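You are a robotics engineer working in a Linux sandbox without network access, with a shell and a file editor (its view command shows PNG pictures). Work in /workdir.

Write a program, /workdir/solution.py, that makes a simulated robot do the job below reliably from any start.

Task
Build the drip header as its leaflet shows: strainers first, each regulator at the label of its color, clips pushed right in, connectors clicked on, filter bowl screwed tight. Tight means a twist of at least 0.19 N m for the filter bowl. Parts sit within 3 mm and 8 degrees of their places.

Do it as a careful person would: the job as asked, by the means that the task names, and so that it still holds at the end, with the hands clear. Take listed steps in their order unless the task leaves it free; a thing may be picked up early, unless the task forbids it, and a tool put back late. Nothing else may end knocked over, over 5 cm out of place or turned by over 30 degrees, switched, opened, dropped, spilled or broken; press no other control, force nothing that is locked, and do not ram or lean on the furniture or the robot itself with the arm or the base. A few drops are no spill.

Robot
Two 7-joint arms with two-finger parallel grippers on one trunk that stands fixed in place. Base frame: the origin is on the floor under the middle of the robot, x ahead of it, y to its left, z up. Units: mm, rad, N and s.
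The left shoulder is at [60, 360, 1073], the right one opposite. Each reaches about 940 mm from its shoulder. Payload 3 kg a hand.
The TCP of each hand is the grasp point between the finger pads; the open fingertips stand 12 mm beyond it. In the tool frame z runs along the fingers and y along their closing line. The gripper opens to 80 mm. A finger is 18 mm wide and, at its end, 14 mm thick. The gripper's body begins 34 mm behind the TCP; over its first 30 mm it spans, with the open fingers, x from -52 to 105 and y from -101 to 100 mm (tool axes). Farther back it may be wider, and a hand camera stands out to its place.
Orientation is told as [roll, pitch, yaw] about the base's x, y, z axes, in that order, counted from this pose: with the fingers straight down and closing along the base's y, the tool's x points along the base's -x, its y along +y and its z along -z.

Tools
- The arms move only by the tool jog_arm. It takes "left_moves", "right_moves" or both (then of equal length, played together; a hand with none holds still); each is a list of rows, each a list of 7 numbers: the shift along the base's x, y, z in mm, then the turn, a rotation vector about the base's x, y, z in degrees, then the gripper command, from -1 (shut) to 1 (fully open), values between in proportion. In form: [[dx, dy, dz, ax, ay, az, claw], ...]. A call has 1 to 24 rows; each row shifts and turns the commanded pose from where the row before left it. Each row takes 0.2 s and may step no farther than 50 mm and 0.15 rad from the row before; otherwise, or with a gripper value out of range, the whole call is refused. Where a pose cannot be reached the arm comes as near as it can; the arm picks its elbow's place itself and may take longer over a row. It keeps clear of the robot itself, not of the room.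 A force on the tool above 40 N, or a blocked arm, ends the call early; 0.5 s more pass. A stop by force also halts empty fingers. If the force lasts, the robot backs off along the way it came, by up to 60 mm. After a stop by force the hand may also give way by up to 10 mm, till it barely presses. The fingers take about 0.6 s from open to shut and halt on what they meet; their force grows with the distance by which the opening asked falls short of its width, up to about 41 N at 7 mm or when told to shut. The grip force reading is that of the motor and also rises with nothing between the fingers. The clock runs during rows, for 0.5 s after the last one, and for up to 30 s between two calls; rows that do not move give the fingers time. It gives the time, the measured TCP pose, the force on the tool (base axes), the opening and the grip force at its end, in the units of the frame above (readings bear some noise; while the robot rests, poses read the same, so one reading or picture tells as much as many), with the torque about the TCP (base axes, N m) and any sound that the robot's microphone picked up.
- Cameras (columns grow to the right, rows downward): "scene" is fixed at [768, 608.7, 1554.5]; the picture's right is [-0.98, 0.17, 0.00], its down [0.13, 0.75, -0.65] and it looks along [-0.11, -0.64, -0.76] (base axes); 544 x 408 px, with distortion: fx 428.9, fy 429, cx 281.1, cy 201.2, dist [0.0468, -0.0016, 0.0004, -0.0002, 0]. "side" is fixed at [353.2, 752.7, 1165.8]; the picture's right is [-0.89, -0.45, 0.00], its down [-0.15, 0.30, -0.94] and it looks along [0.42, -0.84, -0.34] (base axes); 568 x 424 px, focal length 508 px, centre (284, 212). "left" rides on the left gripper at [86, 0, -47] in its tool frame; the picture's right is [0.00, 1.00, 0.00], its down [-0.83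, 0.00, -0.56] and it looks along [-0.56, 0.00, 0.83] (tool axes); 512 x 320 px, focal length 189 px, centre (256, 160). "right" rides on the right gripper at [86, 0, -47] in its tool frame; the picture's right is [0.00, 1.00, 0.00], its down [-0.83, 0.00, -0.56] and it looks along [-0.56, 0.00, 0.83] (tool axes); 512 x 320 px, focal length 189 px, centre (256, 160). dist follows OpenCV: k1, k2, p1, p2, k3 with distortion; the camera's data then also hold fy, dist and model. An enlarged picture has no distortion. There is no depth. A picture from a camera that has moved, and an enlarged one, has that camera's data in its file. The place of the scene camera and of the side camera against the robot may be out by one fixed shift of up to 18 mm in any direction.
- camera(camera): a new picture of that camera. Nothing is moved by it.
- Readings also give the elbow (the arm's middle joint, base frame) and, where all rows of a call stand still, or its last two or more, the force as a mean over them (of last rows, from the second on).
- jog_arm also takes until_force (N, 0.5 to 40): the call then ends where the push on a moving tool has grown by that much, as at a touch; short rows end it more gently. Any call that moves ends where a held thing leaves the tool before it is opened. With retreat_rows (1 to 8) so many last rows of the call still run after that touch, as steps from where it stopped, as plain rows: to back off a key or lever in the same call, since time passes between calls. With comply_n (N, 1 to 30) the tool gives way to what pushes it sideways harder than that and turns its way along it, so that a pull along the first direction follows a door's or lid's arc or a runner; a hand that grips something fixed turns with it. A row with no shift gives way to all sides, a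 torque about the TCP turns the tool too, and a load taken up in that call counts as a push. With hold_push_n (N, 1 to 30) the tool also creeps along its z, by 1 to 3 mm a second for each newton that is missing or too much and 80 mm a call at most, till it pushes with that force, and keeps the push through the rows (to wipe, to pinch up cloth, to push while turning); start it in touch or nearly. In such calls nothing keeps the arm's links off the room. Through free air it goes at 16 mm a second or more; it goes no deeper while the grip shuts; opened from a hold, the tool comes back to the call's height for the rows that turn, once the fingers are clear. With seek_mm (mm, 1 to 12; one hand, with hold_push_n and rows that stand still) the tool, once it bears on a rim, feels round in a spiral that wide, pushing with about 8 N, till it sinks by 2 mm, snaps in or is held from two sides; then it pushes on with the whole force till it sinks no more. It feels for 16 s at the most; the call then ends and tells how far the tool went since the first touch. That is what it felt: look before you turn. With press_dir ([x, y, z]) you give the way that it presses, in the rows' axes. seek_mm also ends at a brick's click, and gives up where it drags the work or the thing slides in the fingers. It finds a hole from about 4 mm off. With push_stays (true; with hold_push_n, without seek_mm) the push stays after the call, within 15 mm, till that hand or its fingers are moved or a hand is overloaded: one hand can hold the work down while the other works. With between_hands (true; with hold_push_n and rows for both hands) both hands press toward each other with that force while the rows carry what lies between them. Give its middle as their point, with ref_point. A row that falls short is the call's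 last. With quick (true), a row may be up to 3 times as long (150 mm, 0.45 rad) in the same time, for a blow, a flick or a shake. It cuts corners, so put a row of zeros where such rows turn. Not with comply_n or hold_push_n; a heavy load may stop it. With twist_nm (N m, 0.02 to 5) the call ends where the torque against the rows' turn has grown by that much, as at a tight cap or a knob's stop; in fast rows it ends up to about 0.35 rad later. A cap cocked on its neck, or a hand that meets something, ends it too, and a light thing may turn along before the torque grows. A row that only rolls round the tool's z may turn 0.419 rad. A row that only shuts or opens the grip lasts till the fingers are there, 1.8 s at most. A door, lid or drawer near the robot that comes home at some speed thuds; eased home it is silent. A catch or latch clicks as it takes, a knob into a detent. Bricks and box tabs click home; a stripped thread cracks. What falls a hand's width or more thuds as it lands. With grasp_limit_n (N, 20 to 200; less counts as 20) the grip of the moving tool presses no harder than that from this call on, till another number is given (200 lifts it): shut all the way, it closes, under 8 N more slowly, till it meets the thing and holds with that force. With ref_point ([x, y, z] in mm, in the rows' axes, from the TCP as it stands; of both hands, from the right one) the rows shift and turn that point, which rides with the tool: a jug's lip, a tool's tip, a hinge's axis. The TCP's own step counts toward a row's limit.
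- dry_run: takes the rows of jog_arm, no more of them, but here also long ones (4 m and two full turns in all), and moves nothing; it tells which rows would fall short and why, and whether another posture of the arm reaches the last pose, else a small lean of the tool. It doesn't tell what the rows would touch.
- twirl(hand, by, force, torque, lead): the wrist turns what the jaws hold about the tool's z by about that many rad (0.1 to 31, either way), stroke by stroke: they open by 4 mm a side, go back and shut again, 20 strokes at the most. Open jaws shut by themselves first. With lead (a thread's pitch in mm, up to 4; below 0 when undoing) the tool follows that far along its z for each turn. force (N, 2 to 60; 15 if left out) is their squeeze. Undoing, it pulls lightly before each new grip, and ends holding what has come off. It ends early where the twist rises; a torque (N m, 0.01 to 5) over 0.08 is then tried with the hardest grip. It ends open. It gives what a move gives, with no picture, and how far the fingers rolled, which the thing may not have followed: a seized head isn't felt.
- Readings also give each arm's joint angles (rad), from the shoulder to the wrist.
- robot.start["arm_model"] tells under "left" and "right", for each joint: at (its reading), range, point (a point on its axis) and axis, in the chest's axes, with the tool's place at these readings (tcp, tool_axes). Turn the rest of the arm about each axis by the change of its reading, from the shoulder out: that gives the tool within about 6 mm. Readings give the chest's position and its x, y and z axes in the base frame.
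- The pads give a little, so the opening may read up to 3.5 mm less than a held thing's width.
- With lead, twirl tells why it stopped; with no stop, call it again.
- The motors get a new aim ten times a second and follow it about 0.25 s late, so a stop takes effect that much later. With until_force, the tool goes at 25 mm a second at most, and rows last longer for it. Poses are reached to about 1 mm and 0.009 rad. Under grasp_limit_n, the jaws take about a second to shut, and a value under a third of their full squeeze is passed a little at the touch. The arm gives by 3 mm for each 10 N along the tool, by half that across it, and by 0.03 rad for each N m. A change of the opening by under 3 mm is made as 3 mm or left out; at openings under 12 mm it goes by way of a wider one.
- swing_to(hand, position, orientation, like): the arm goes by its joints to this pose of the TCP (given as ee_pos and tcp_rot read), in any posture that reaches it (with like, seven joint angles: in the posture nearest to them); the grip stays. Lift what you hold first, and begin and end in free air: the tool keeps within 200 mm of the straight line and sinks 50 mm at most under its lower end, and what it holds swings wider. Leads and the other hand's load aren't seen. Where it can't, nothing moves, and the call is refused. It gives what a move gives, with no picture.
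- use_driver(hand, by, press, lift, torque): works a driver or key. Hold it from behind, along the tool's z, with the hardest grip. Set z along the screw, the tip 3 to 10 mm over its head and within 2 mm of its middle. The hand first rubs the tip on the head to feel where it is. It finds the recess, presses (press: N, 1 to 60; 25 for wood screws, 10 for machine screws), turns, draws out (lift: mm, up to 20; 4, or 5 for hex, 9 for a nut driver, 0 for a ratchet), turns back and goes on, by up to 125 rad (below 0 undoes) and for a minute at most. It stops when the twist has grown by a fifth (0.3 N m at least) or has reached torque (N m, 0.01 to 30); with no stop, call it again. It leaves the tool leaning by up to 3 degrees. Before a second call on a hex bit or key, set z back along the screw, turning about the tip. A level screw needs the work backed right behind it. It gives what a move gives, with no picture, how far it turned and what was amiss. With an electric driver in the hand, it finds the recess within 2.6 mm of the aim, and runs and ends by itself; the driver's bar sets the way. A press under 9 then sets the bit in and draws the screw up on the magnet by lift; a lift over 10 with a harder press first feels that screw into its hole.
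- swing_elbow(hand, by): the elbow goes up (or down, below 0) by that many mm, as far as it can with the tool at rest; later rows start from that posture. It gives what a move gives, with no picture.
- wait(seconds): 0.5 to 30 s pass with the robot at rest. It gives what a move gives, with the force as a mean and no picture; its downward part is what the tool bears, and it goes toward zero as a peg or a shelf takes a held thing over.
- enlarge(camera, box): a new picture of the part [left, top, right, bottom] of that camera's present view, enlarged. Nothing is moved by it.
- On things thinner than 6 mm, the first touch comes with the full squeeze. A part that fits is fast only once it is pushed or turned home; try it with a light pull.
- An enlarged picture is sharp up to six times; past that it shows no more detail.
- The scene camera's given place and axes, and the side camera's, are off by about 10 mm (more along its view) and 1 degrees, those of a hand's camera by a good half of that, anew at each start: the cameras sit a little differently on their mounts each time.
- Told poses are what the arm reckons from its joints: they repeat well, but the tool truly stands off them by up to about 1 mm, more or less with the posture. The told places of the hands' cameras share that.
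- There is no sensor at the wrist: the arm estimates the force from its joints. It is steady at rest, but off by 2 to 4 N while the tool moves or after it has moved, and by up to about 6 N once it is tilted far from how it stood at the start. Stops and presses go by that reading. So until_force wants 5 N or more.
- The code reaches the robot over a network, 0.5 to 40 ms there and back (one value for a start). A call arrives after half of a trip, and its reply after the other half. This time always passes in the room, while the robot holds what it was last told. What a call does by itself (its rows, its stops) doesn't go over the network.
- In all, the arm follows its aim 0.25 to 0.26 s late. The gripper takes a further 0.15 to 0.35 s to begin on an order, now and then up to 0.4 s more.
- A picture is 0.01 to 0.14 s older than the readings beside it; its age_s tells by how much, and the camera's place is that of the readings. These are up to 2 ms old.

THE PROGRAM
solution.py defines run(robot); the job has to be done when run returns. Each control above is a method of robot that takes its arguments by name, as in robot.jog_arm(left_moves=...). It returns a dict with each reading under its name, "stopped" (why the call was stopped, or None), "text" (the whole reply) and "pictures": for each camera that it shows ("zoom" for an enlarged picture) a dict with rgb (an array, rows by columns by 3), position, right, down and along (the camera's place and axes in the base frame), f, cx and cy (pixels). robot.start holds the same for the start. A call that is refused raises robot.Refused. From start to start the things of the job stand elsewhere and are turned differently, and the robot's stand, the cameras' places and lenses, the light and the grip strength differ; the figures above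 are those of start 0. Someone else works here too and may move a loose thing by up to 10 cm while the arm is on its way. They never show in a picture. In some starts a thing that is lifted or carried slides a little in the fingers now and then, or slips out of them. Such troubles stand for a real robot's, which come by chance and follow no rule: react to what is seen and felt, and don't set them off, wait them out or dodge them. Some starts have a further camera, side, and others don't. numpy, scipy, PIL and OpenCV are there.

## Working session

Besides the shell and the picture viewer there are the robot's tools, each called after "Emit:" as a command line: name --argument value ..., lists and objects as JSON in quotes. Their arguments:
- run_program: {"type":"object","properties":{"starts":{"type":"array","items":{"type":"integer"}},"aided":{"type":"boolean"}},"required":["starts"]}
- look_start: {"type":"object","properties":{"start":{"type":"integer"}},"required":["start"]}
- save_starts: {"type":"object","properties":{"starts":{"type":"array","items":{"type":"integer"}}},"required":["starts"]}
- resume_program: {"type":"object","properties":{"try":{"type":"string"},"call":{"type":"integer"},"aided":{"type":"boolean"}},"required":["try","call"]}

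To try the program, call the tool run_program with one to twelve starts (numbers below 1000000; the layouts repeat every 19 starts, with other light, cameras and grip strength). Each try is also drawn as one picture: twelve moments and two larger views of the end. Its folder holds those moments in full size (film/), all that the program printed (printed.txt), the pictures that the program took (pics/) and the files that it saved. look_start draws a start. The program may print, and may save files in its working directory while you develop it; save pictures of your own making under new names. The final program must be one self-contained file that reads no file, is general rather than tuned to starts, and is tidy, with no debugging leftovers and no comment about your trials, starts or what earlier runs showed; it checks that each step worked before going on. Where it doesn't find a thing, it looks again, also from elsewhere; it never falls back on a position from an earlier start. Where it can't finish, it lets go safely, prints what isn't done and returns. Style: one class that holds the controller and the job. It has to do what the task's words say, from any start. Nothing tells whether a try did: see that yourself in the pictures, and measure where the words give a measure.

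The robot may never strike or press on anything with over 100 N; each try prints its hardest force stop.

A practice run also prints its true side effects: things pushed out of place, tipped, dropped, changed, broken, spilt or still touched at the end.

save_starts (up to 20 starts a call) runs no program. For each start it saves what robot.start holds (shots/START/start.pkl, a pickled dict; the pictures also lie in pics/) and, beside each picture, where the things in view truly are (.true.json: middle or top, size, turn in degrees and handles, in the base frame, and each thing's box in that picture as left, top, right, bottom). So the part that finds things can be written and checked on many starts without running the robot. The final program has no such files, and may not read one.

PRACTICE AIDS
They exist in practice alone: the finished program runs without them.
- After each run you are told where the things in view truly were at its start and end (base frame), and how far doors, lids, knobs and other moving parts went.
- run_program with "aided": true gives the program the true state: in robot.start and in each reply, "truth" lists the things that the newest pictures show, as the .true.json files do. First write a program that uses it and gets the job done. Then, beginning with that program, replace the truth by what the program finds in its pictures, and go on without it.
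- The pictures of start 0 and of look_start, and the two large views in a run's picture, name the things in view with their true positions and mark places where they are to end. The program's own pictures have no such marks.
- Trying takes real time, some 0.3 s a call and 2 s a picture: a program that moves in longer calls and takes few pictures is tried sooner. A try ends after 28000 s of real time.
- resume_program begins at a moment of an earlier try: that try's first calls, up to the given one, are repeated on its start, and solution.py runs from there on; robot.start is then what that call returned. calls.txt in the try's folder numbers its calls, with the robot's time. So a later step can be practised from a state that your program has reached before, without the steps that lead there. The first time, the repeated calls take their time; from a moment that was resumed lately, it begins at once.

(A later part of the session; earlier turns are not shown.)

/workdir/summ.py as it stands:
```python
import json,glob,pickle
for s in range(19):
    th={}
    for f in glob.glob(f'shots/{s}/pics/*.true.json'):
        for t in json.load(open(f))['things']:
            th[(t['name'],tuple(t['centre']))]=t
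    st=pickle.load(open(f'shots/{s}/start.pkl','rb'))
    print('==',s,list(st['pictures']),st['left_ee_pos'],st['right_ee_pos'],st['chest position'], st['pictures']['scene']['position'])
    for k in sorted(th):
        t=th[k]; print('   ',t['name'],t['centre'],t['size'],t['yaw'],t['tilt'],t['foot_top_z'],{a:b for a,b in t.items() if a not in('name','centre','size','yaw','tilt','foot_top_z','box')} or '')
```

View /workdir/m1.png

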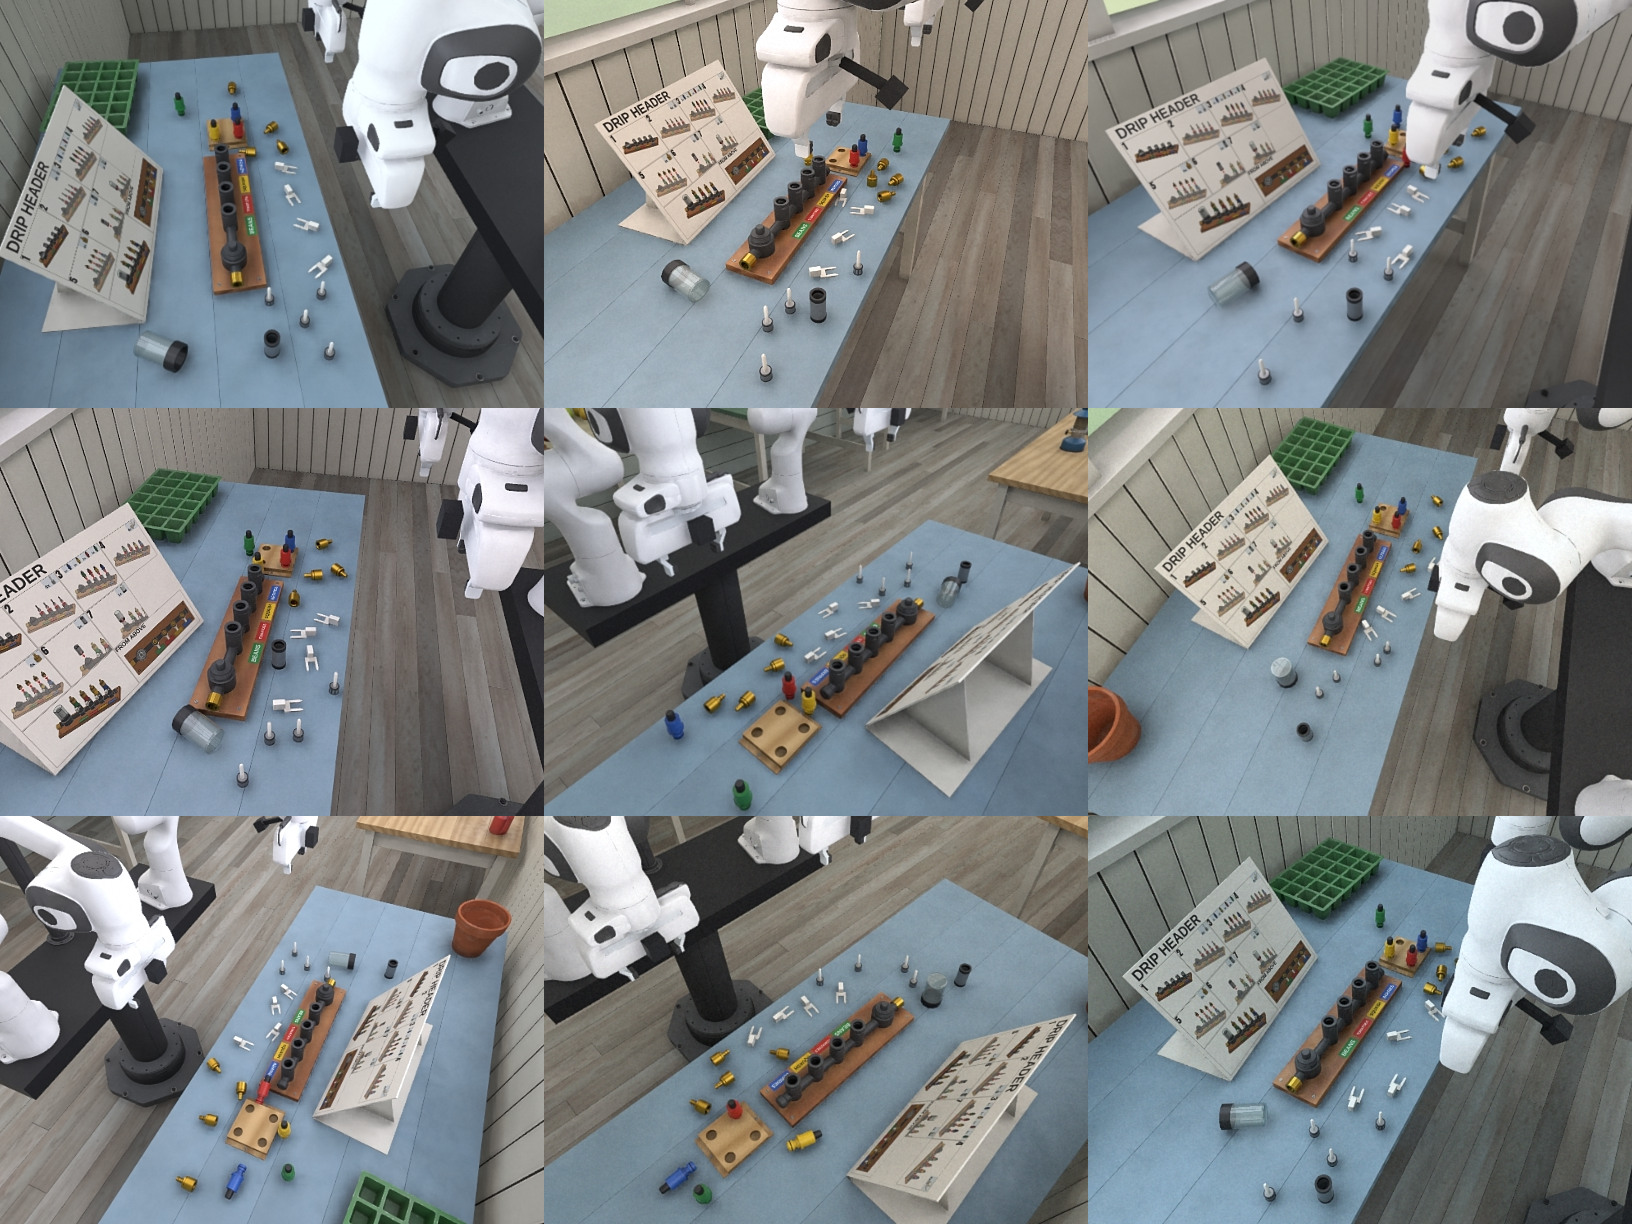

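View /workdir/m2.png

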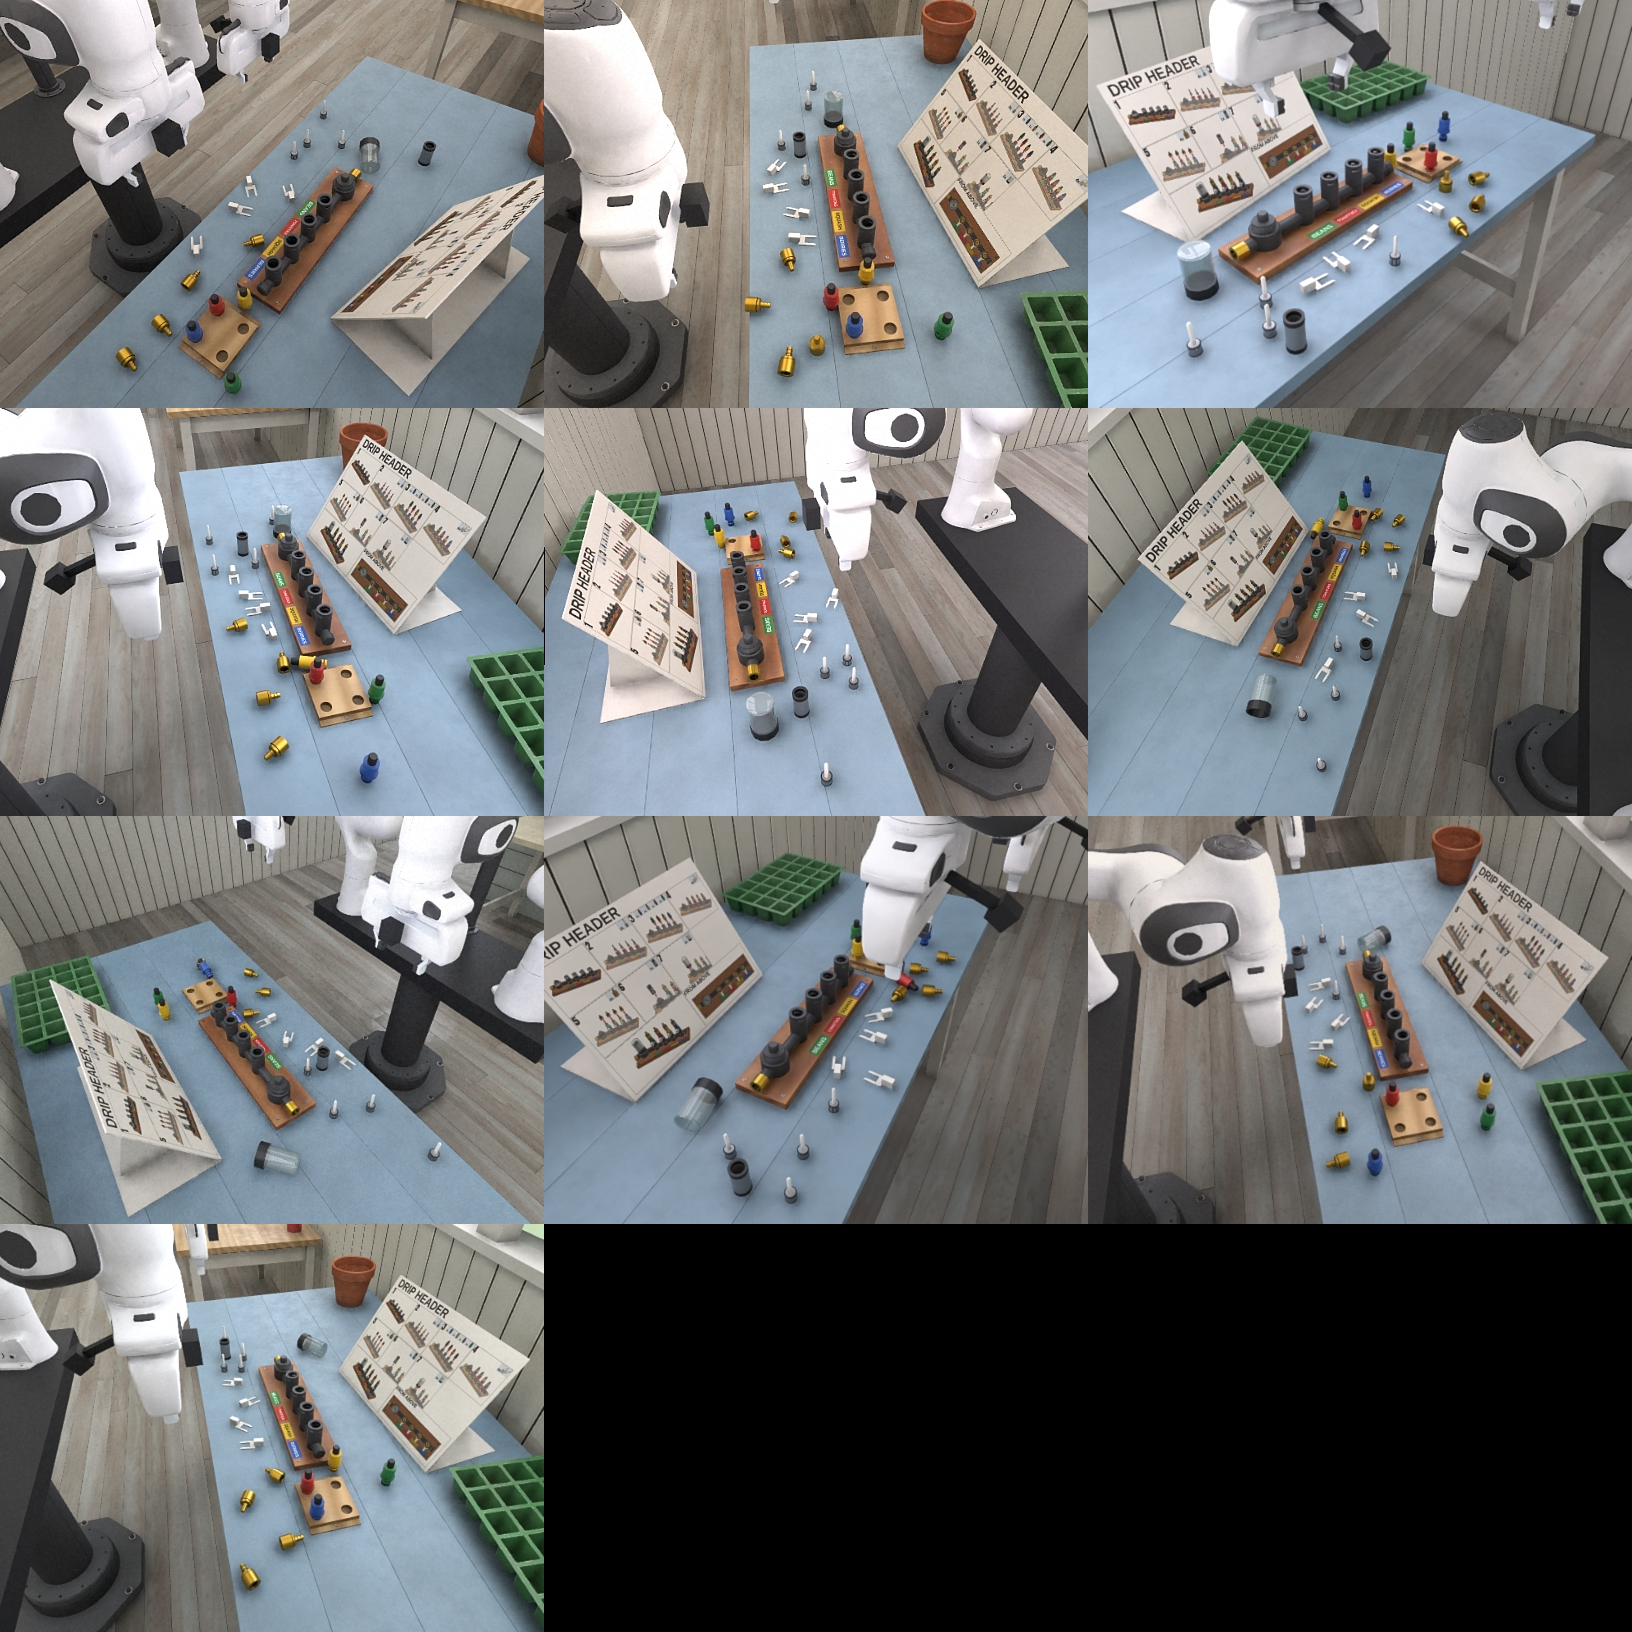

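```bash
cd /workdir; python3 summ.py > summ.txt; grep -v -E "clip|strainer" summ.txt | tail -n +73 | cut -c1-150 | sed 's/\.0//g'; grep -E "clip|strainer" summ.txt | awk '{print $2,$(NF-2),$(NF-1),$NF}' | sort | uniq -c
```

```text
== 8 ['scene', 'right', 'left', 'side'] [507.5, 178.7, 1077.8] [586.7, -187.9, 1055.9] [0.1, -0, 1073.1] [ 443.7  599.8 1593.9]
    blue flow regulator [773, -282, 781] [30, 30, 74] -90 0 [744, 818] 
    filter screen [655, 387, 770] [30, 29, 60] -102 0 [740, 800] 
    green flow regulator [925, -331, 777] [30, 30, 74] -29 0 [740, 814] 
    hose connector [656, -300, 753] [27, 26, 44] -34 90 [740, 766] 
    hose connector [684, -162, 753] [27, 26, 44] -93 90 [740, 766] 
    hose connector [689, -223, 753] [27, 26, 44] -162 90 [740, 766] 
    red flow regulator [773, -218, 781] [30, 30, 74] -90 0 [744, 818] 
    yellow flow regulator [837, -218, 781] [30, 30, 74] -90 0 [744, 818] 
== 9 ['scene', 'right', 'left', 'side'] [527.8, 138.6, 1014.7] [623.3, -227.6, 1098] [0.2, -0.1, 1072.9] [1067.  -502.9 1593.7]
    blue flow regulator [723, -332, 781] [30, 30, 74] -90 0 [744, 818] 
    filter screen [889, 360, 770] [30, 29, 60] 53 0 [740, 800] 
    green flow regulator [838, -361, 777] [30, 30, 74] -139 0 [740, 814] 
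    hose connector [631, -244, 753] [27, 26, 44] -177 90 [740, 766] 
    hose connector [657, -353, 753] [27, 26, 44] 80 90 [740, 766] 
    hose connector [681, -97, 753] [27, 26, 44] -36 90 [740, 766] 
    red flow regulator [723, -268, 781] [30, 30, 74] -90 0 [744, 818] 
    yellow flow regulator [757, -224, 777] [30, 30, 74] 177 0 [740, 814] 
== 10 ['scene', 'right', 'left', 'side'] [637.1, 240, 1111.8] [491.3, -331.4, 1052] [0, 0, 1073] [ 641.8 -666.2 1482.3]
    blue flow regulator [723, -332, 781] [30, 30, 74] -90 0 [744, 818] 
    filter screen [666, 154, 770] [30, 29, 60] 16 0 [740, 800] 
    green flow regulator [874, -347, 777] [30, 30, 74] -27 0 [740, 814] 
    hose connector [558, -258, 753] [27, 26, 44] 80 90 [740, 766] 
    hose connector [620, -170, 753] [27, 26, 44] 11 90 [740, 766] 
    hose connector [657, -346, 762] [27, 26, 44] -60 0 [740, 784] 
    red flow regulator [691, -271, 777] [30, 30, 74] -19 0 [740, 814] 
    yellow flow regulator [763, -226, 777] [30, 30, 74] 57 0 [740, 814] 
== 11 ['scene', 'right', 'left', 'side'] [629.2, 189.9, 1108.6] [577.9, -319.8, 1103.2] [-0.1, -0.1, 1073] [ 215.3  550.9 1344.8]
    blue flow regulator [848, -421, 777] [30, 30, 74] -176 0 [740, 814] 
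    filter screen [626, 241, 770] [30, 29, 60] 88 0 [740, 800] 
    green flow regulator [874, -320, 777] [30, 30, 74] -34 0 [740, 814] 
    hose connector [604, -136, 753] [27, 26, 44] -114 90 [740, 766] 
    hose connector [629, -236, 753] [27, 26, 44] 14 90 [740, 766] 
    hose connector [713, -242, 762] [27, 26, 44] -92 0 [740, 784] 
    red flow regulator [773, -268, 781] [30, 30, 74] -90 0 [744, 818] 
    yellow flow regulator [837, -210, 777] [30, 30, 74] -148 0 [740, 814] 
== 12 ['scene', 'right', 'left', 'side'] [432.3, 306.3, 1110.4] [502.7, -142.6, 1039] [-0, 0, 1073] [ 574.5 -625.6 1476.5]
    blue flow regulator [799, -322, 777] [30, 30, 74] 150 0 [740, 814] 
    filter screen [716, 345, 770] [30, 29, 60] -178 0 [740, 800] 
    green flow regulator [872, -181, 777] [30, 30, 74] -103 0 [740, 814] 
    hose connector [647, 66, 753] [27, 26, 44] -78 90 [740, 766] 
    hose connector [673, -134, 753] [27, 26, 44] 90 90 [740, 766] 
    hose connector [722, -55, 753] [27, 26, 44] 173 90 [740, 766] 
    red flow regulator [773, -118, 781] [30, 30, 74] -90 0 [744, 818] 
    yellow flow regulator [773, -72, 754] [30, 30, 74] -108 92 [733, 774] 
== 13 ['scene', 'right', 'left', 'side'] [601, 131.5, 1043.4] [499.1, -374.5, 1081.6] [-0, -0.1, 1072.9] [ 756.3  680.7 1438.2]
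    blue flow regulator [785, -496, 777] [30, 30, 74] -10 0 [740, 814] 
    filter screen [695, 229, 770] [30, 29, 60] -127 0 [740, 800] 
    green flow regulator [845, -456, 777] [30, 30, 74] 134 0 [740, 814] 
    hose connector [587, -485, 753] [27, 26, 44] -18 90 [740, 766] 
    hose connector [638, -352, 753] [27, 26, 44] 6 90 [740, 766] 
    hose connector [642, -287, 753] [27, 26, 44] 54 90 [740, 766] 
    red flow regulator [723, -318, 781] [30, 30, 74] -90 0 [744, 818] 
    yellow flow regulator [819, -379, 777] [30, 30, 74] -103 0 [740, 814] 
== 14 ['scene', 'right', 'left', 'side'] [520.4, 138.6, 1099.5] [342.6, -670.8, 1017.1] [0.1, -0.2, 1073.2] [ 542.4  610.6 1680.6]
    blue flow regulator [839, -423, 777] [30, 30, 74] 179 0 [740, 814] 
    filter screen [677, 126, 770] [30, 29, 60] -84 0 [740, 800] 
    green flow regulator [887, -332, 781] [30, 30, 74] -90 0 [744, 818] 
    hose connector [705, -223, 753] [27, 26, 44] -81 90 [740, 766] 
    hose connector [716, -325, 753] [27, 26, 44] 160 90 [740, 766] 
    hose connector [779, -190, 753] [27, 26, 44] -176 90 [740, 766] 
    red flow regulator [823, -268, 781] [30, 30, 74] -90 0 [744, 818] 
    yellow flow regulator [935, -230, 754] [30, 30, 74] 180 92 [733, 774] 
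== 15 ['scene', 'right', 'left', 'side'] [588, 294.4, 1091.2] [571.9, -232.1, 1110.8] [0.1, 0.2, 1073.1] [1097.1  675.7 1507.6]
    blue flow regulator [754, -301, 761] [30, 30, 74] 5 70 [731, 791] 
    filter screen [679, 214, 770] [30, 29, 60] 179 0 [740, 800] 
    green flow regulator [935, -224, 777] [30, 30, 74] -35 0 [740, 814] 
    hose connector [638, -203, 753] [27, 26, 44] -152 90 [740, 766] 
    hose connector [657, -106, 753] [27, 26, 44] 47 90 [740, 766] 
    hose connector [733, -44, 753] [27, 26, 44] -116 90 [740, 766] 
    red flow regulator [758, -113, 777] [30, 30, 74] 36 0 [740, 814] 
    yellow flow regulator [940, -172, 777] [30, 30, 74] 175 0 [740, 814] 
== 16 ['scene', 'right', 'left', 'side'] [542.6, 156.1, 1116.6] [472.9, -220.7, 1059.8] [0, -0.2, 1073] [ 409.2  627.7 1439.7]
    blue flow regulator [662, -411, 777] [30, 30, 74] 114 0 [740, 814] 
    filter screen [702, 355, 770] [30, 29, 60] 10 0 [740, 800] 
    green flow regulator [820, -331, 777] [30, 30, 74] -20 0 [740, 814] 
    hose connector [581, -223, 753] [27, 26, 44] -70 90 [740, 766] 
    hose connector [634, -288, 753] [27, 26, 44] -74 90 [740, 766] 
    hose connector [646, -172, 753] [27, 26, 44] 169 90 [740, 766] 
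    red flow regulator [649, -229, 754] [30, 30, 74] -108 92 [733, 774] 
    yellow flow regulator [787, -268, 781] [30, 30, 74] -90 0 [744, 818] 
== 17 ['scene', 'right', 'left', 'side'] [605.8, 275.4, 1106.3] [502.4, -207.8, 1100.2] [0.1, 0.1, 1072.9] [ 519.6 -836.6 1711.9]
    blue flow regulator [654, -307, 777] [30, 30, 74] -67 0 [740, 814] 
    filter screen [593, 327, 770] [30, 29, 60] -21 0 [740, 800] 
    green flow regulator [897, -260, 777] [30, 30, 74] -61 0 [740, 814] 
    hose connector [611, -189, 753] [27, 26, 44] 172 90 [740, 766] 
    hose connector [611, -32, 753] [27, 26, 44] 50 90 [740, 766] 
    hose connector [687, -106, 762] [27, 26, 44] -69 0 [740, 784] 
    red flow regulator [723, -168, 781] [30, 30, 74] -90 0 [744, 818] 
    yellow flow regulator [918, -186, 777] [30, 30, 74] -80 0 [740, 814] 
== 18 ['scene', 'right', 'left', 'side'] [586.7, 114.7, 1067.3] [498.5, -397.6, 1084.1] [-0.3, 0.1, 1072.9] [ 537.  -852.  1432.2]
    blue flow regulator [723, -432, 781] [30, 30, 74] -90 0 [744, 818] 
    filter screen [633, 197, 770] [30, 29, 60] -44 0 [740, 800] 
    green flow regulator [899, -380, 777] [30, 30, 74] -123 0 [740, 814] 
    hose connector [593, -366, 753] [27, 26, 44] -30 90 [740, 766] 
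    hose connector [662, -472, 753] [27, 26, 44] 95 90 [740, 766] 
    hose connector [666, -305, 753] [27, 26, 44] -140 90 [740, 766] 
    red flow regulator [723, -368, 781] [30, 30, 74] -90 0 [744, 818] 
    yellow flow regulator [802, -315, 777] [30, 30, 74] -167 0 [740, 814] 
     76 clip 0 [740.0, 758.0]
     76 strainer 0 [740.0, 798.0]
```

```bash
cd /workdir; cat > solution.py <<'E'
import numpy as np, pickle
from PIL import Image
def run(robot):
    r=robot.swing_to(hand='left',position=[720,0,1050],orientation=[0,-0.5,0])
    print(r['text'])
    r=robot.camera(camera='left'); print(r['text']); print({k:v for k,v in r['pictures']['left'].items() if k!='rgb'})
    r=robot.enlarge(camera='left',box=[128,80,384,240]); print(r['text']); print({k:(v if k!='rgb' else v.shape) for k,v in r['pictures']['zoom'].items()})
    r=robot.enlarge(camera='left',box=[156,40,256,140]); print({k:(v if k!='rgb' else v.shape) for k,v in r['pictures']['zoom'].items()})
    r=robot.enlarge(camera='left',box=[0,0,512,320]); print({k:(v if k!='rgb' else v.shape) for k,v in r['pictures']['zoom'].items()})
    r=robot.enlarge(camera='scene',box=[0,80,180,330]); print({k:(v if k!='rgb' else v.shape) for k,v in r['pictures']['zoom'].items()})
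    r=robot.enlarge(camera='side',box=[20,90,250,300]); print({k:(v if k!='rgb' else v.shape) for k,v in r['pictures']['zoom'].items()})
    print(r['text'])
    print([a for a in dir(robot) if not a.startswith('_')])
E
```

```text
(no output)
```

Emit:
run_program --starts '[0]' --aided true

```text
start 0: the program ran to its end; ended at 3 s after 7 calls; force stops 0; side effects: none; picture: runs/002_start0/film.png
truly, at the start (base frame, mm): mesh strainer middle [715.0, 183.0, 769.0], turned -63.0 degrees; green flow regulator middle [877.0, -457.0, 777.0], turned -88.0 degrees; locking clip middle [592.0, 121.0, 749.0], turned -57.0 degrees; mesh strainer middle [607.0, 186.0, 769.0], turned 81.0 degrees; red flow regulator middle [723.0, -318.0, 781.0], turned -90.0 degrees; locking clip middle [599.0, 5.0, 749.0], turned -123.0 degrees; mesh strainer middle [653.0, 240.0, 769.0], turned 64.0 degrees; yellow flow regulator middle [787.0, -318.0, 781.0], turned -90.0 degrees; locking clip middle [618.0, -90.0, 749.0], turned 16.0 degrees; mesh strainer middle [621.0, 308.0, 769.0], turned -49.0 degrees; blue flow regulator middle [723.0, -382.0, 781.0], turned -90.0 degrees; locking clip middle [615.0, -186.0, 749.0], turned 68.0 degrees; filter screen middle [725.0, 282.0, 770.0], turned -137.0 degrees; hose connector middle [707.0, -256.0, 753.0], turned 77.0 degrees; hose connector middle [634.0, -339.0, 753.0], turned 130.0 degrees; hose connector middle [613.0, -266.0, 753.0], turned 15.0 degrees
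truly, at the end (base frame, mm): mesh strainer middle [715.0, 183.0, 769.0], turned -63.0 degrees; green flow regulator middle [877.0, -457.0, 777.0], turned -88.0 degrees; locking clip middle [592.0, 121.0, 749.0], turned -57.0 degrees; mesh strainer middle [607.0, 186.0, 769.0], turned 81.0 degrees; red flow regulator middle [723.0, -318.0, 781.0], turned -90.0 degrees; locking clip middle [599.0, 5.0, 749.0], turned -123.0 degrees; mesh strainer middle [653.0, 240.0, 769.0], turned 64.0 degrees; yellow flow regulator middle [787.0, -318.0, 781.0], turned -90.0 degrees; locking clip middle [618.0, -90.0, 749.0], turned 16.0 degrees; mesh strainer middle [621.0, 308.0, 769.0], turned -49.0 degrees; blue flow regulator middle [723.0, -382.0, 781.0], turned -90.0 degrees; locking clip middle [615.0, -186.0, 749.0], turned 68.0 degrees; filter screen middle [725.0, 282.0, 770.0], turned -137.0 degrees; hose connector middle [707.0, -256.0, 753.0], turned 77.0 degrees; hose connector middle [634.0, -339.0, 753.0], turned 130.0 degrees; hose connector middle [613.0, -266.0, 753.0], turned 15.0 degrees
time: 2.4
left_ee_pos: [720.1, 0.9, 1049.5]
left_tcp_rot: [-0.003, -0.499, 0.003]
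left_force: [-0.6, 1.2, -0.6]
left_wrist_torque: [-0.01, 0.15, -0.08]
left_opening: 80.0
left_finger_force: 0.1
left_joint angles: [0.752, 0.466, -0.262, 1.646, -0.227, 0.623, 0.702]
left_elbow: [229.9, 229.8, 1320.1]
right_ee_pos: [510.4, -301.4, 1018.4]
right_tcp_rot: [0.0, 0.0, 0.0]
right_force: [-1.4, 0.4, 1.1]
right_wrist_torque: [-0.18, -0.09, -0.1]
right_opening: 80.0
right_finger_force: 0.1
right_joint angles: [0.047, -0.213, 0.08, 2.452, 0.021, 0.901, 0.112]
right_elbow: [73.1, -353.0, 1399.1]
chest position: [-0.0, -0.0, 1073.0]
chest axes: [[1.0, 0.0, 0.0], [0.0, 1.0, 0.0], [0.0, 0.0, 1.0]]
taken
{'position': array([ 6.2170e+02, -4.0000e-01,  1.0506e+03]), 'right': array([-0.0022,  1.    , -0.0013]), 'down': array([0.4584, 0.0021, 0.8888]), 'along': array([ 0.8888,  0.0013, -0.4584]), 'f': 189.1, 'cx': 256.0, 'cy': 160.0, 'age_s': 0.039}
2.00 times; it has an f, cx and cy of its own
{'position': array([ 6.2170e+02, -4.0000e-01,  1.0505e+03]), 'right': array([-0.0022,  1.    , -0.0013]), 'down': array([0.4584, 0.0022, 0.8888]), 'along': array([ 0.8888,  0.0013, -0.4584]), 'f': 378.3, 'cx': 256.0, 'cy': 160.0, 'age_s': 0.046, 'rgb': (320, 512, 3)}
{'position': array([ 6.2170e+02, -4.0000e-01,  1.0505e+03]), 'right': array([-0.0022,  1.    , -0.0013]), 'down': array([0.4584, 0.0022, 0.8887]), 'along': array([ 0.8887,  0.0013, -0.4584]), 'f': 605.3, 'cx': 416.0, 'cy': 384.0, 'age_s': 0.019, 'rgb': (320, 512, 3)}
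{'position': array([ 6.2170e+02, -4.0000e-01,  1.0505e+03]), 'right': array([-0.0022,  1.    , -0.0013]), 'down': array([0.4584, 0.0022, 0.8887]), 'along': array([ 0.8887,  0.0013, -0.4585]), 'f': 189.1, 'cx': 256.0, 'cy': 160.0, 'age_s': 0.016, 'rgb': (320, 512, 3)}
{'position': array([ 768. ,  608.7, 1554.5]), 'right': array([-0.985 ,  0.1727,  0.    ]), 'down': array([ 0.131 ,  0.7472, -0.6515]), 'along': array([-0.1125, -0.6417, -0.7586]), 'f': 707.5, 'cx': 458.3, 'cy': 198.6, 'age_s': 0.02, 'rgb': (410, 544, 3)}
{'position': array([ 353.2,  752.7, 1165.8]), 'right': array([-0.8945, -0.4471,  0.    ]), 'down': array([-0.1524,  0.3048, -0.9401]), 'along': array([ 0.4204, -0.8409, -0.3408]), 'f': 1026.1, 'cx': 573.4, 'cy': 246.3, 'age_s': 0.039, 'rgb': (424, 568, 3)}
2.02 times; it has an f, cx and cy of its own
['Refused', 'start']
```

```bash
cd /workdir; ls -R runs/002_start0; cat runs/002_start0/calls.txt
```

```text
runs/002_start0:
calls.txt
film
film.png
pics
printed.txt
solution.py

runs/002_start0/film:
00_0s.png
01_0s.png
02_0s.png
03_0s.png
04_0s.png
05_0s.png
06_3s.png
07_3s.png
08_3s.png
09_3s.png
10_3s.png
11_3s.png

runs/002_start0/pics:
000_left.json
000_left.png
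000_right.json
000_right.png
000_scene.json
000_scene.png
000_side.json
000_side.png
002_left.json
002_left.png
003_zoom.json
003_zoom.png
004_zoom.json
004_zoom.png
005_zoom.json
005_zoom.png
006_zoom.json
006_zoom.png
007_zoom.json
007_zoom.png
1 2.4 s swing_to
2 2.4 s camera
3 2.4 s enlarge
4 2.5 s enlarge
5 2.5 s enlarge
6 2.5 s enlarge
7 2.5 s enlarge
```

View /workdir/runs/002_start0/pics/002_left.png

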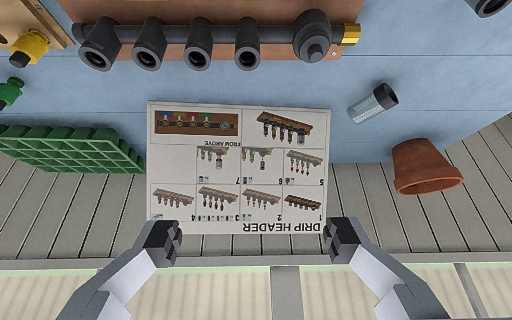

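View /workdir/runs/002_start0/pics/003_zoom.png

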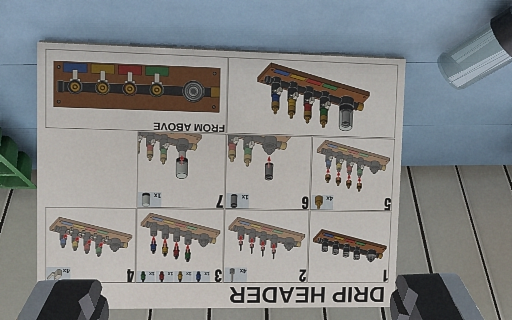

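View /workdir/runs/002_start0/film.png

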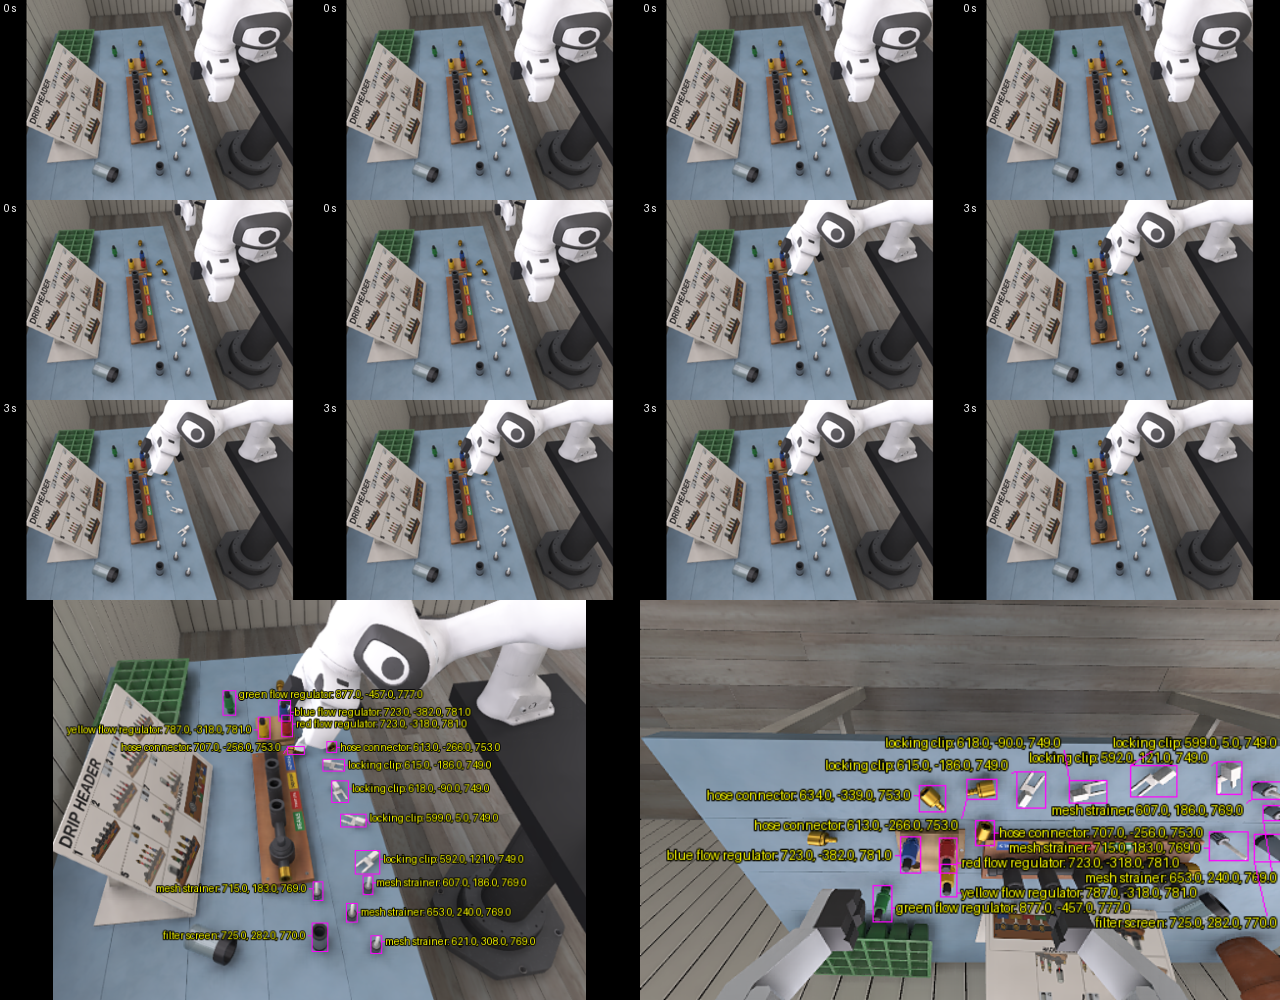

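```bash
cd /workdir; cat > solution.py <<'E'
import numpy as np, pickle, os
from PIL import Image
def run(robot):
    print(os.getcwd(), os.listdir('.'))
    r=robot.swing_to(hand='left',position=[720,0,1050],orientation=[0,-0.5,0])
    ims=[]
    for (x,y) in [(300,198),(240,198),(180,198),(300,162),(240,162),(285,128),(195,122)]:
        r=robot.enlarge(camera='left',box=[x-43,y-27,x+43,y+27]); ims.append(r['pictures']['zoom']['rgb'][::-1,::-1])
    W=Image.new('RGB',(1536,960))
    for k,i in enumerate(ims): W.paste(Image.fromarray(i),(512*(k%3),320*(k//3)))
    W.save('leaf.png')
    # header close-ups
    for pos,ori in [([690,40,880],[0,-0.5,0]),([800,40,930],[0,0.3,0]),([690,130,880],[0,-0.5,0])]:
        r=robot.swing_to(hand='left',position=pos,orientation=ori)
        r=robot.camera(camera='left')
        r=robot.enlarge(camera='left',box=[171,60,341,166])
E
```

```text
(no output)
```

Emit:
run_program --starts '[0]'

```text
start 0: the program crashed; ended at 4 s after 12 calls; force stops 0; side effects: none; picture: runs/003_start0/film.png
truly, at the start (base frame, mm): mesh strainer middle [715.0, 183.0, 769.0], turned -63.0 degrees; green flow regulator middle [877.0, -457.0, 777.0], turned -88.0 degrees; locking clip middle [592.0, 121.0, 749.0], turned -57.0 degrees; mesh strainer middle [607.0, 186.0, 769.0], turned 81.0 degrees; red flow regulator middle [723.0, -318.0, 781.0], turned -90.0 degrees; locking clip middle [599.0, 5.0, 749.0], turned -123.0 degrees; mesh strainer middle [653.0, 240.0, 769.0], turned 64.0 degrees; yellow flow regulator middle [787.0, -318.0, 781.0], turned -90.0 degrees; locking clip middle [618.0, -90.0, 749.0], turned 16.0 degrees; mesh strainer middle [621.0, 308.0, 769.0], turned -49.0 degrees; blue flow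 regulator middle [723.0, -382.0, 781.0], turned -90.0 degrees; locking clip middle [615.0, -186.0, 749.0], turned 68.0 degrees; filter screen middle [725.0, 282.0, 770.0], turned -137.0 degrees; hose connector middle [707.0, -256.0, 753.0], turned 77.0 degrees; hose connector middle [634.0, -339.0, 753.0], turned 130.0 degrees; hose connector middle [613.0, -266.0, 753.0], turned 15.0 degrees
truly, at the end (base frame, mm): mesh strainer middle [715.0, 183.0, 769.0], turned -63.0 degrees; green flow regulator middle [877.0, -457.0, 777.0], turned -88.0 degrees; locking clip middle [592.0, 121.0, 749.0], turned -57.0 degrees; mesh strainer middle [607.0, 186.0, 769.0], turned 81.0 degrees; red flow regulator middle [723.0, -318.0, 781.0], turned -90.0 degrees; locking clip middle [599.0, 5.0, 749.0], turned -123.0 degrees; mesh strainer middle [653.0, 240.0, 769.0], turned 64.0 degrees; yellow flow regulator middle [787.0, -318.0, 781.0], turned -90.0 degrees; locking clip middle [618.0, -90.0, 749.0], turned 16.0 degrees; mesh strainer middle [621.0, 308.0, 769.0], turned -49.0 degrees; blue flow regulator middle [723.0, -382.0, 781.0], turned -90.0 degrees; locking clip middle [615.0, -186.0, 749.0], turned 68.0 degrees; filter screen middle [725.0, 282.0, 770.0], turned -137.0 degrees; hose connector middle [707.0, -256.0, 753.0], turned 77.0 degrees; hose connector middle [634.0, -339.0, 753.0], turned 130.0 degrees; hose connector middle [613.0, -266.0, 753.0], turned 15.0 degrees
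/workdir/runs/003_start0 ['.link', 'solution.py', 'printed.txt', 'pics']
Traceback (most recent call last):
  File "solution.py", line 14, in run
    r=robot.swing_to(hand='left',position=pos,orientation=ori)
Refused: it found no way there; nothing moved
```

View /workdir/runs/003_start0/leaf.png

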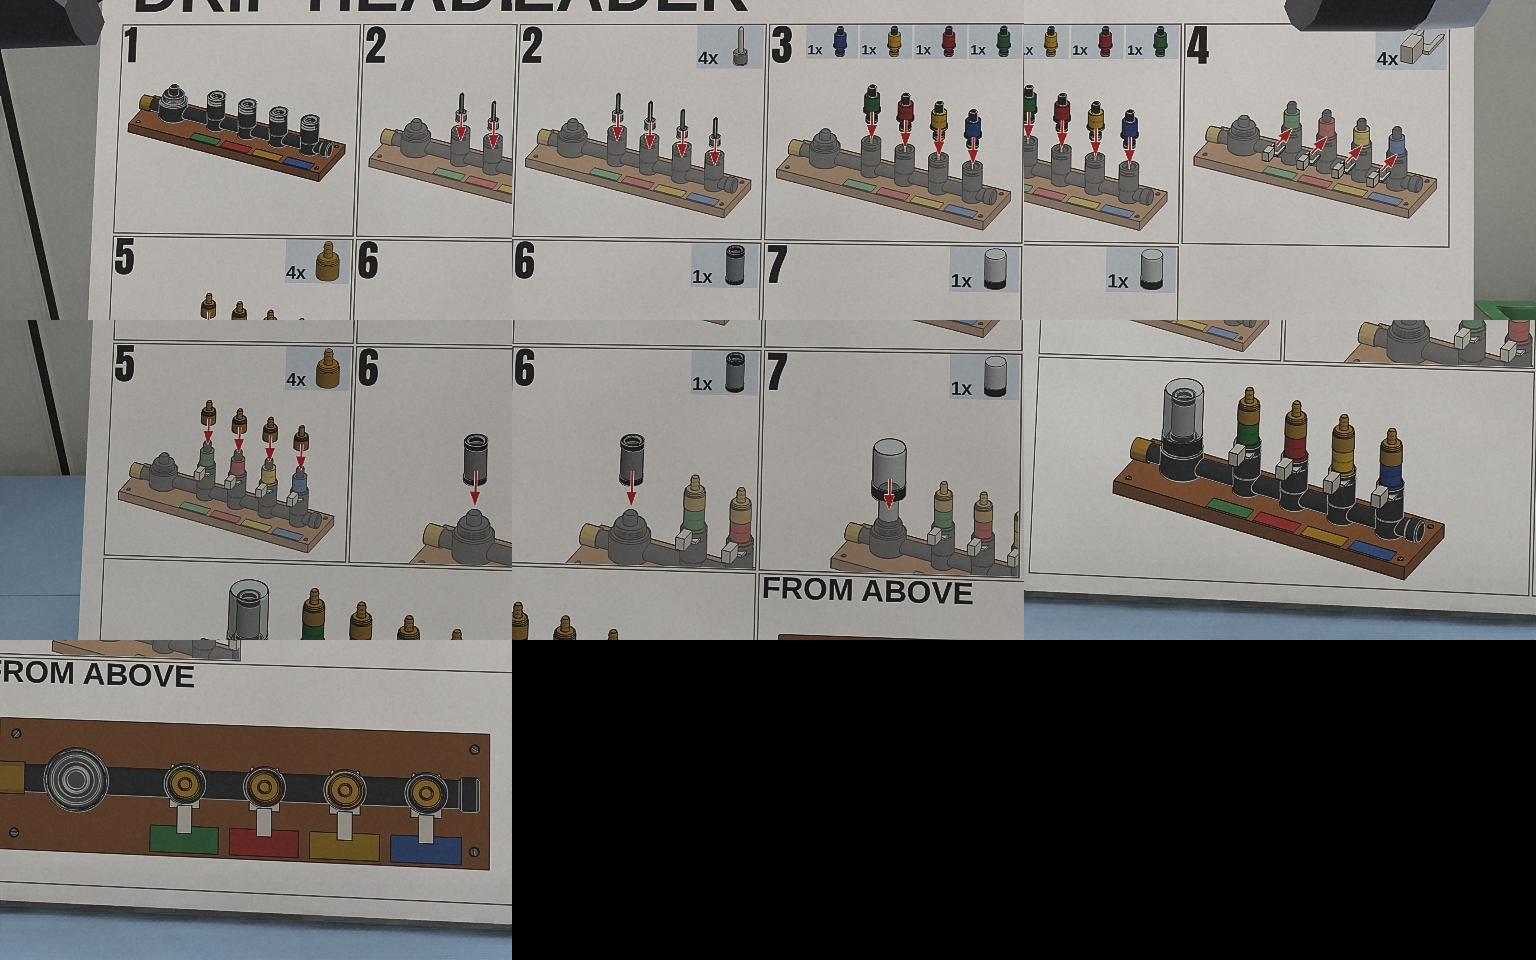

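```bash
cd /workdir; ls runs/003_start0/pics/*.png; cat runs/003_start0/calls.txt
```

```text
runs/003_start0/pics/000_left.png
runs/003_start0/pics/000_right.png
runs/003_start0/pics/000_scene.png
runs/003_start0/pics/000_side.png
runs/003_start0/pics/002_zoom.png
runs/003_start0/pics/003_zoom.png
runs/003_start0/pics/004_zoom.png
runs/003_start0/pics/005_zoom.png
runs/003_start0/pics/006_zoom.png
runs/003_start0/pics/007_zoom.png
runs/003_start0/pics/008_zoom.png
runs/003_start0/pics/010_left.png
runs/003_start0/pics/011_zoom.png
1 1.7 s swing_to
2 1.8 s enlarge
3 1.8 s enlarge
4 1.8 s enlarge
5 1.9 s enlarge
6 1.9 s enlarge
7 1.9 s enlarge
8 2.0 s enlarge
9 3.9 s swing_to
10 4.0 s camera
11 4.0 s enlarge
```

View /workdir/runs/003_start0/pics/010_left.png

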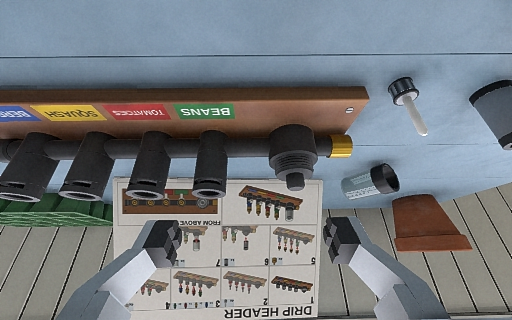

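View /workdir/runs/003_start0/pics/011_zoom.png

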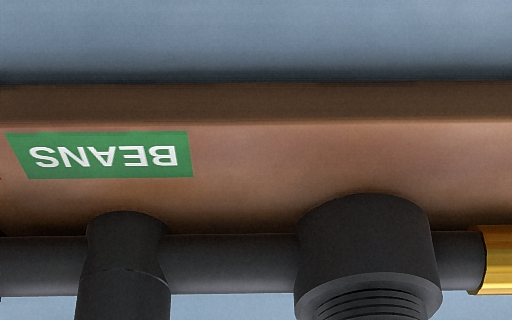

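```bash
mkdir -p /workdir/dev; cd /workdir/dev; cat > base.py <<'E'
import numpy as np, pickle, json, glob, cv2
from scipy.spatial.transform import Rotation as Rot
from PIL import Image
np.set_printoptions(precision=2,suppress=True,linewidth=160)
DOWN=np.diag([-1.,1,-1])
def rv(v): return Rot.from_rotvec(v).as_matrix()
def logR(R): return Rot.from_matrix(R).as_rotvec()
def rpy2R(r): return Rot.from_euler('xyz',r).as_matrix()@DOWN
def R2rpy(R): return Rot.from_matrix(R@DOWN.T).as_euler('xyz')
def tool(az,tilt,up=True):
    """fingers lean toward azimuth az by tilt (deg); camera on the upper (far) side if up"""
    a,t=np.radians(az),np.radians(tilt)
    u=np.array([np.cos(a),np.sin(a),0]); z=u*np.sin(t)+np.array([0,0,-np.cos(t)])
    x=u*np.cos(t)+np.array([0,0,np.sin(t)])
    if not up: x=-x
    return np.c_[x,np.cross(z,x),z]
class Kin:
    def __init__(s,start,h):
        m=start['arm_model'][h]; c=np.array(start['chest position'])
        s.q0=np.array(m['at']); s.lim=np.array(m['range']); s.P=np.array(m['point'])+c; s.A=np.array(m['axis']); s.A/=np.linalg.norm(s.A,axis=1)[:,None]
        s.p=np.array(m['tcp'])+c; s.R=np.array(m['tool_axes']).T
    def fk(s,q):
        R=np.eye(3); t=np.zeros(3); P=[];A=[]
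        for i in range(7):
            P.append(R@s.P[i]+t); A.append(R@s.A[i])
            Ri=cv2.Rodrigues(s.A[i]*(q[i]-s.q0[i]))[0]
            t=t+R@(s.P[i]-Ri@s.P[i]); R=R@Ri
        return R@s.p+t,R@s.R,np.array(P),np.array(A)
    def ik(s,p,R,q,it=100):
        q=np.array(q,float)
        for _ in range(it):
            pp,RR,P,A=s.fk(q)
            e=np.r_[(p-pp)/300,cv2.Rodrigues(R@RR.T)[0].ravel()]
            if np.abs(e).max()<1e-3: return q,True
            J=np.r_[np.cross(A,pp-P).T/300,A.T]
            n=np.linalg.norm(e); 
            if n>.4: e*=.4/n
            dq=J.T@np.linalg.solve(J@J.T+1e-3*np.eye(6),e)
            q=np.clip(q+dq,s.lim[:,0]+.03,s.lim[:,1]-.03)
        return q,False
def loadpic(path):
    d=json.load(open(path+'.json')); d={k:(np.array(v) if isinstance(v,list) else v) for k,v in d.items()}
    d['rgb']=np.array(Image.open(path+'.png').convert('RGB')); return d
def ray(p,u,v):
    x=(u-p['cx'])/p['f']; y=(v-p['cy'])/p['f']
    d=p['along']+x*p['right']+y*p['down']; return d/np.linalg.norm(d)
def onz(p,u,v,z):
    d=ray(p,u,v); return p['position']+d*(z-p['position'][2])/d[2]
def proj(p,X):
    d=np.asarray(X,float)-p['position']; z=d@p['along']
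    return np.stack([p['cx']+p['f']*(d@p['right'])/z,p['cy']+p['f']*(d@p['down'])/z],-1)
def montage(ims,cols,name,scale=1):
    ims=[np.array(Image.open(i).convert('RGB')) if isinstance(i,str) else i for i in ims]
    h=max(i.shape[0] for i in ims); w=max(i.shape[1] for i in ims); rows=(len(ims)+cols-1)//cols
    W=np.zeros((rows*h,cols*w,3),np.uint8)
    for k,i in enumerate(ims): W[k//cols*h:k//cols*h+i.shape[0],k%cols*w:k%cols*w+i.shape[1]]=i
    if scale!=1: W=cv2.resize(W,None,fx=scale,fy=scale,interpolation=cv2.INTER_AREA if scale<1 else cv2.INTER_CUBIC)
    Image.fromarray(W).save(name)
E
python3 - <<'E'
import sys; sys.path.insert(0,'/workdir/dev')
from base import *
# top-down rectification of each start from hand cams, to see header placement
ims=[]
for s in range(19):
    st=pickle.load(open(f'/workdir/shots/{s}/start.pkl','rb'))
    p=st['pictures']['left']
    X,Y=np.meshgrid(np.arange(1150,450,-3.),np.arange(650,-650,-3.),indexing='ij')
    uv=proj(p,np.stack([X,Y,X*0+755],-1)).astype(np.float32)
    im=cv2.remap(p['rgb'],uv[...,0],uv[...,1],cv2.INTER_LINEAR)
    for x in (600,700,800,900,1000): im[int((1150-x)/3),::4]=255
    for y in (-400,-200,0,200,400): im[::4,int((650-y)/3)]=255
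    cv2.putText(im,str(s),(5,20),0,.7,(255,0,0),2)
    ims.append(im)
montage(ims,4,'/workdir/m1.png')
st=pickle.load(open(f'/workdir/shots/0/start.pkl','rb'))
K=Kin(st,'left'); print(K.fk(st['left_joint angles'])[:2])
print(K.fk([0.752, 0.466, -0.262, 1.646, -0.227, 0.623, 0.702])[0], R2rpy(K.fk([0.752, 0.466, -0.262, 1.646, -0.227, 0.623, 0.702])[1]))
E
```

```text
(array([ 566.72,  182.22, 1093.5 ]), array([[-1.,  0., -0.],
       [ 0.,  1.,  0.],
       [ 0.,  0., -1.]]))
[ 719.88    1.05 1048.68] [-0.  -0.5  0. ]
```

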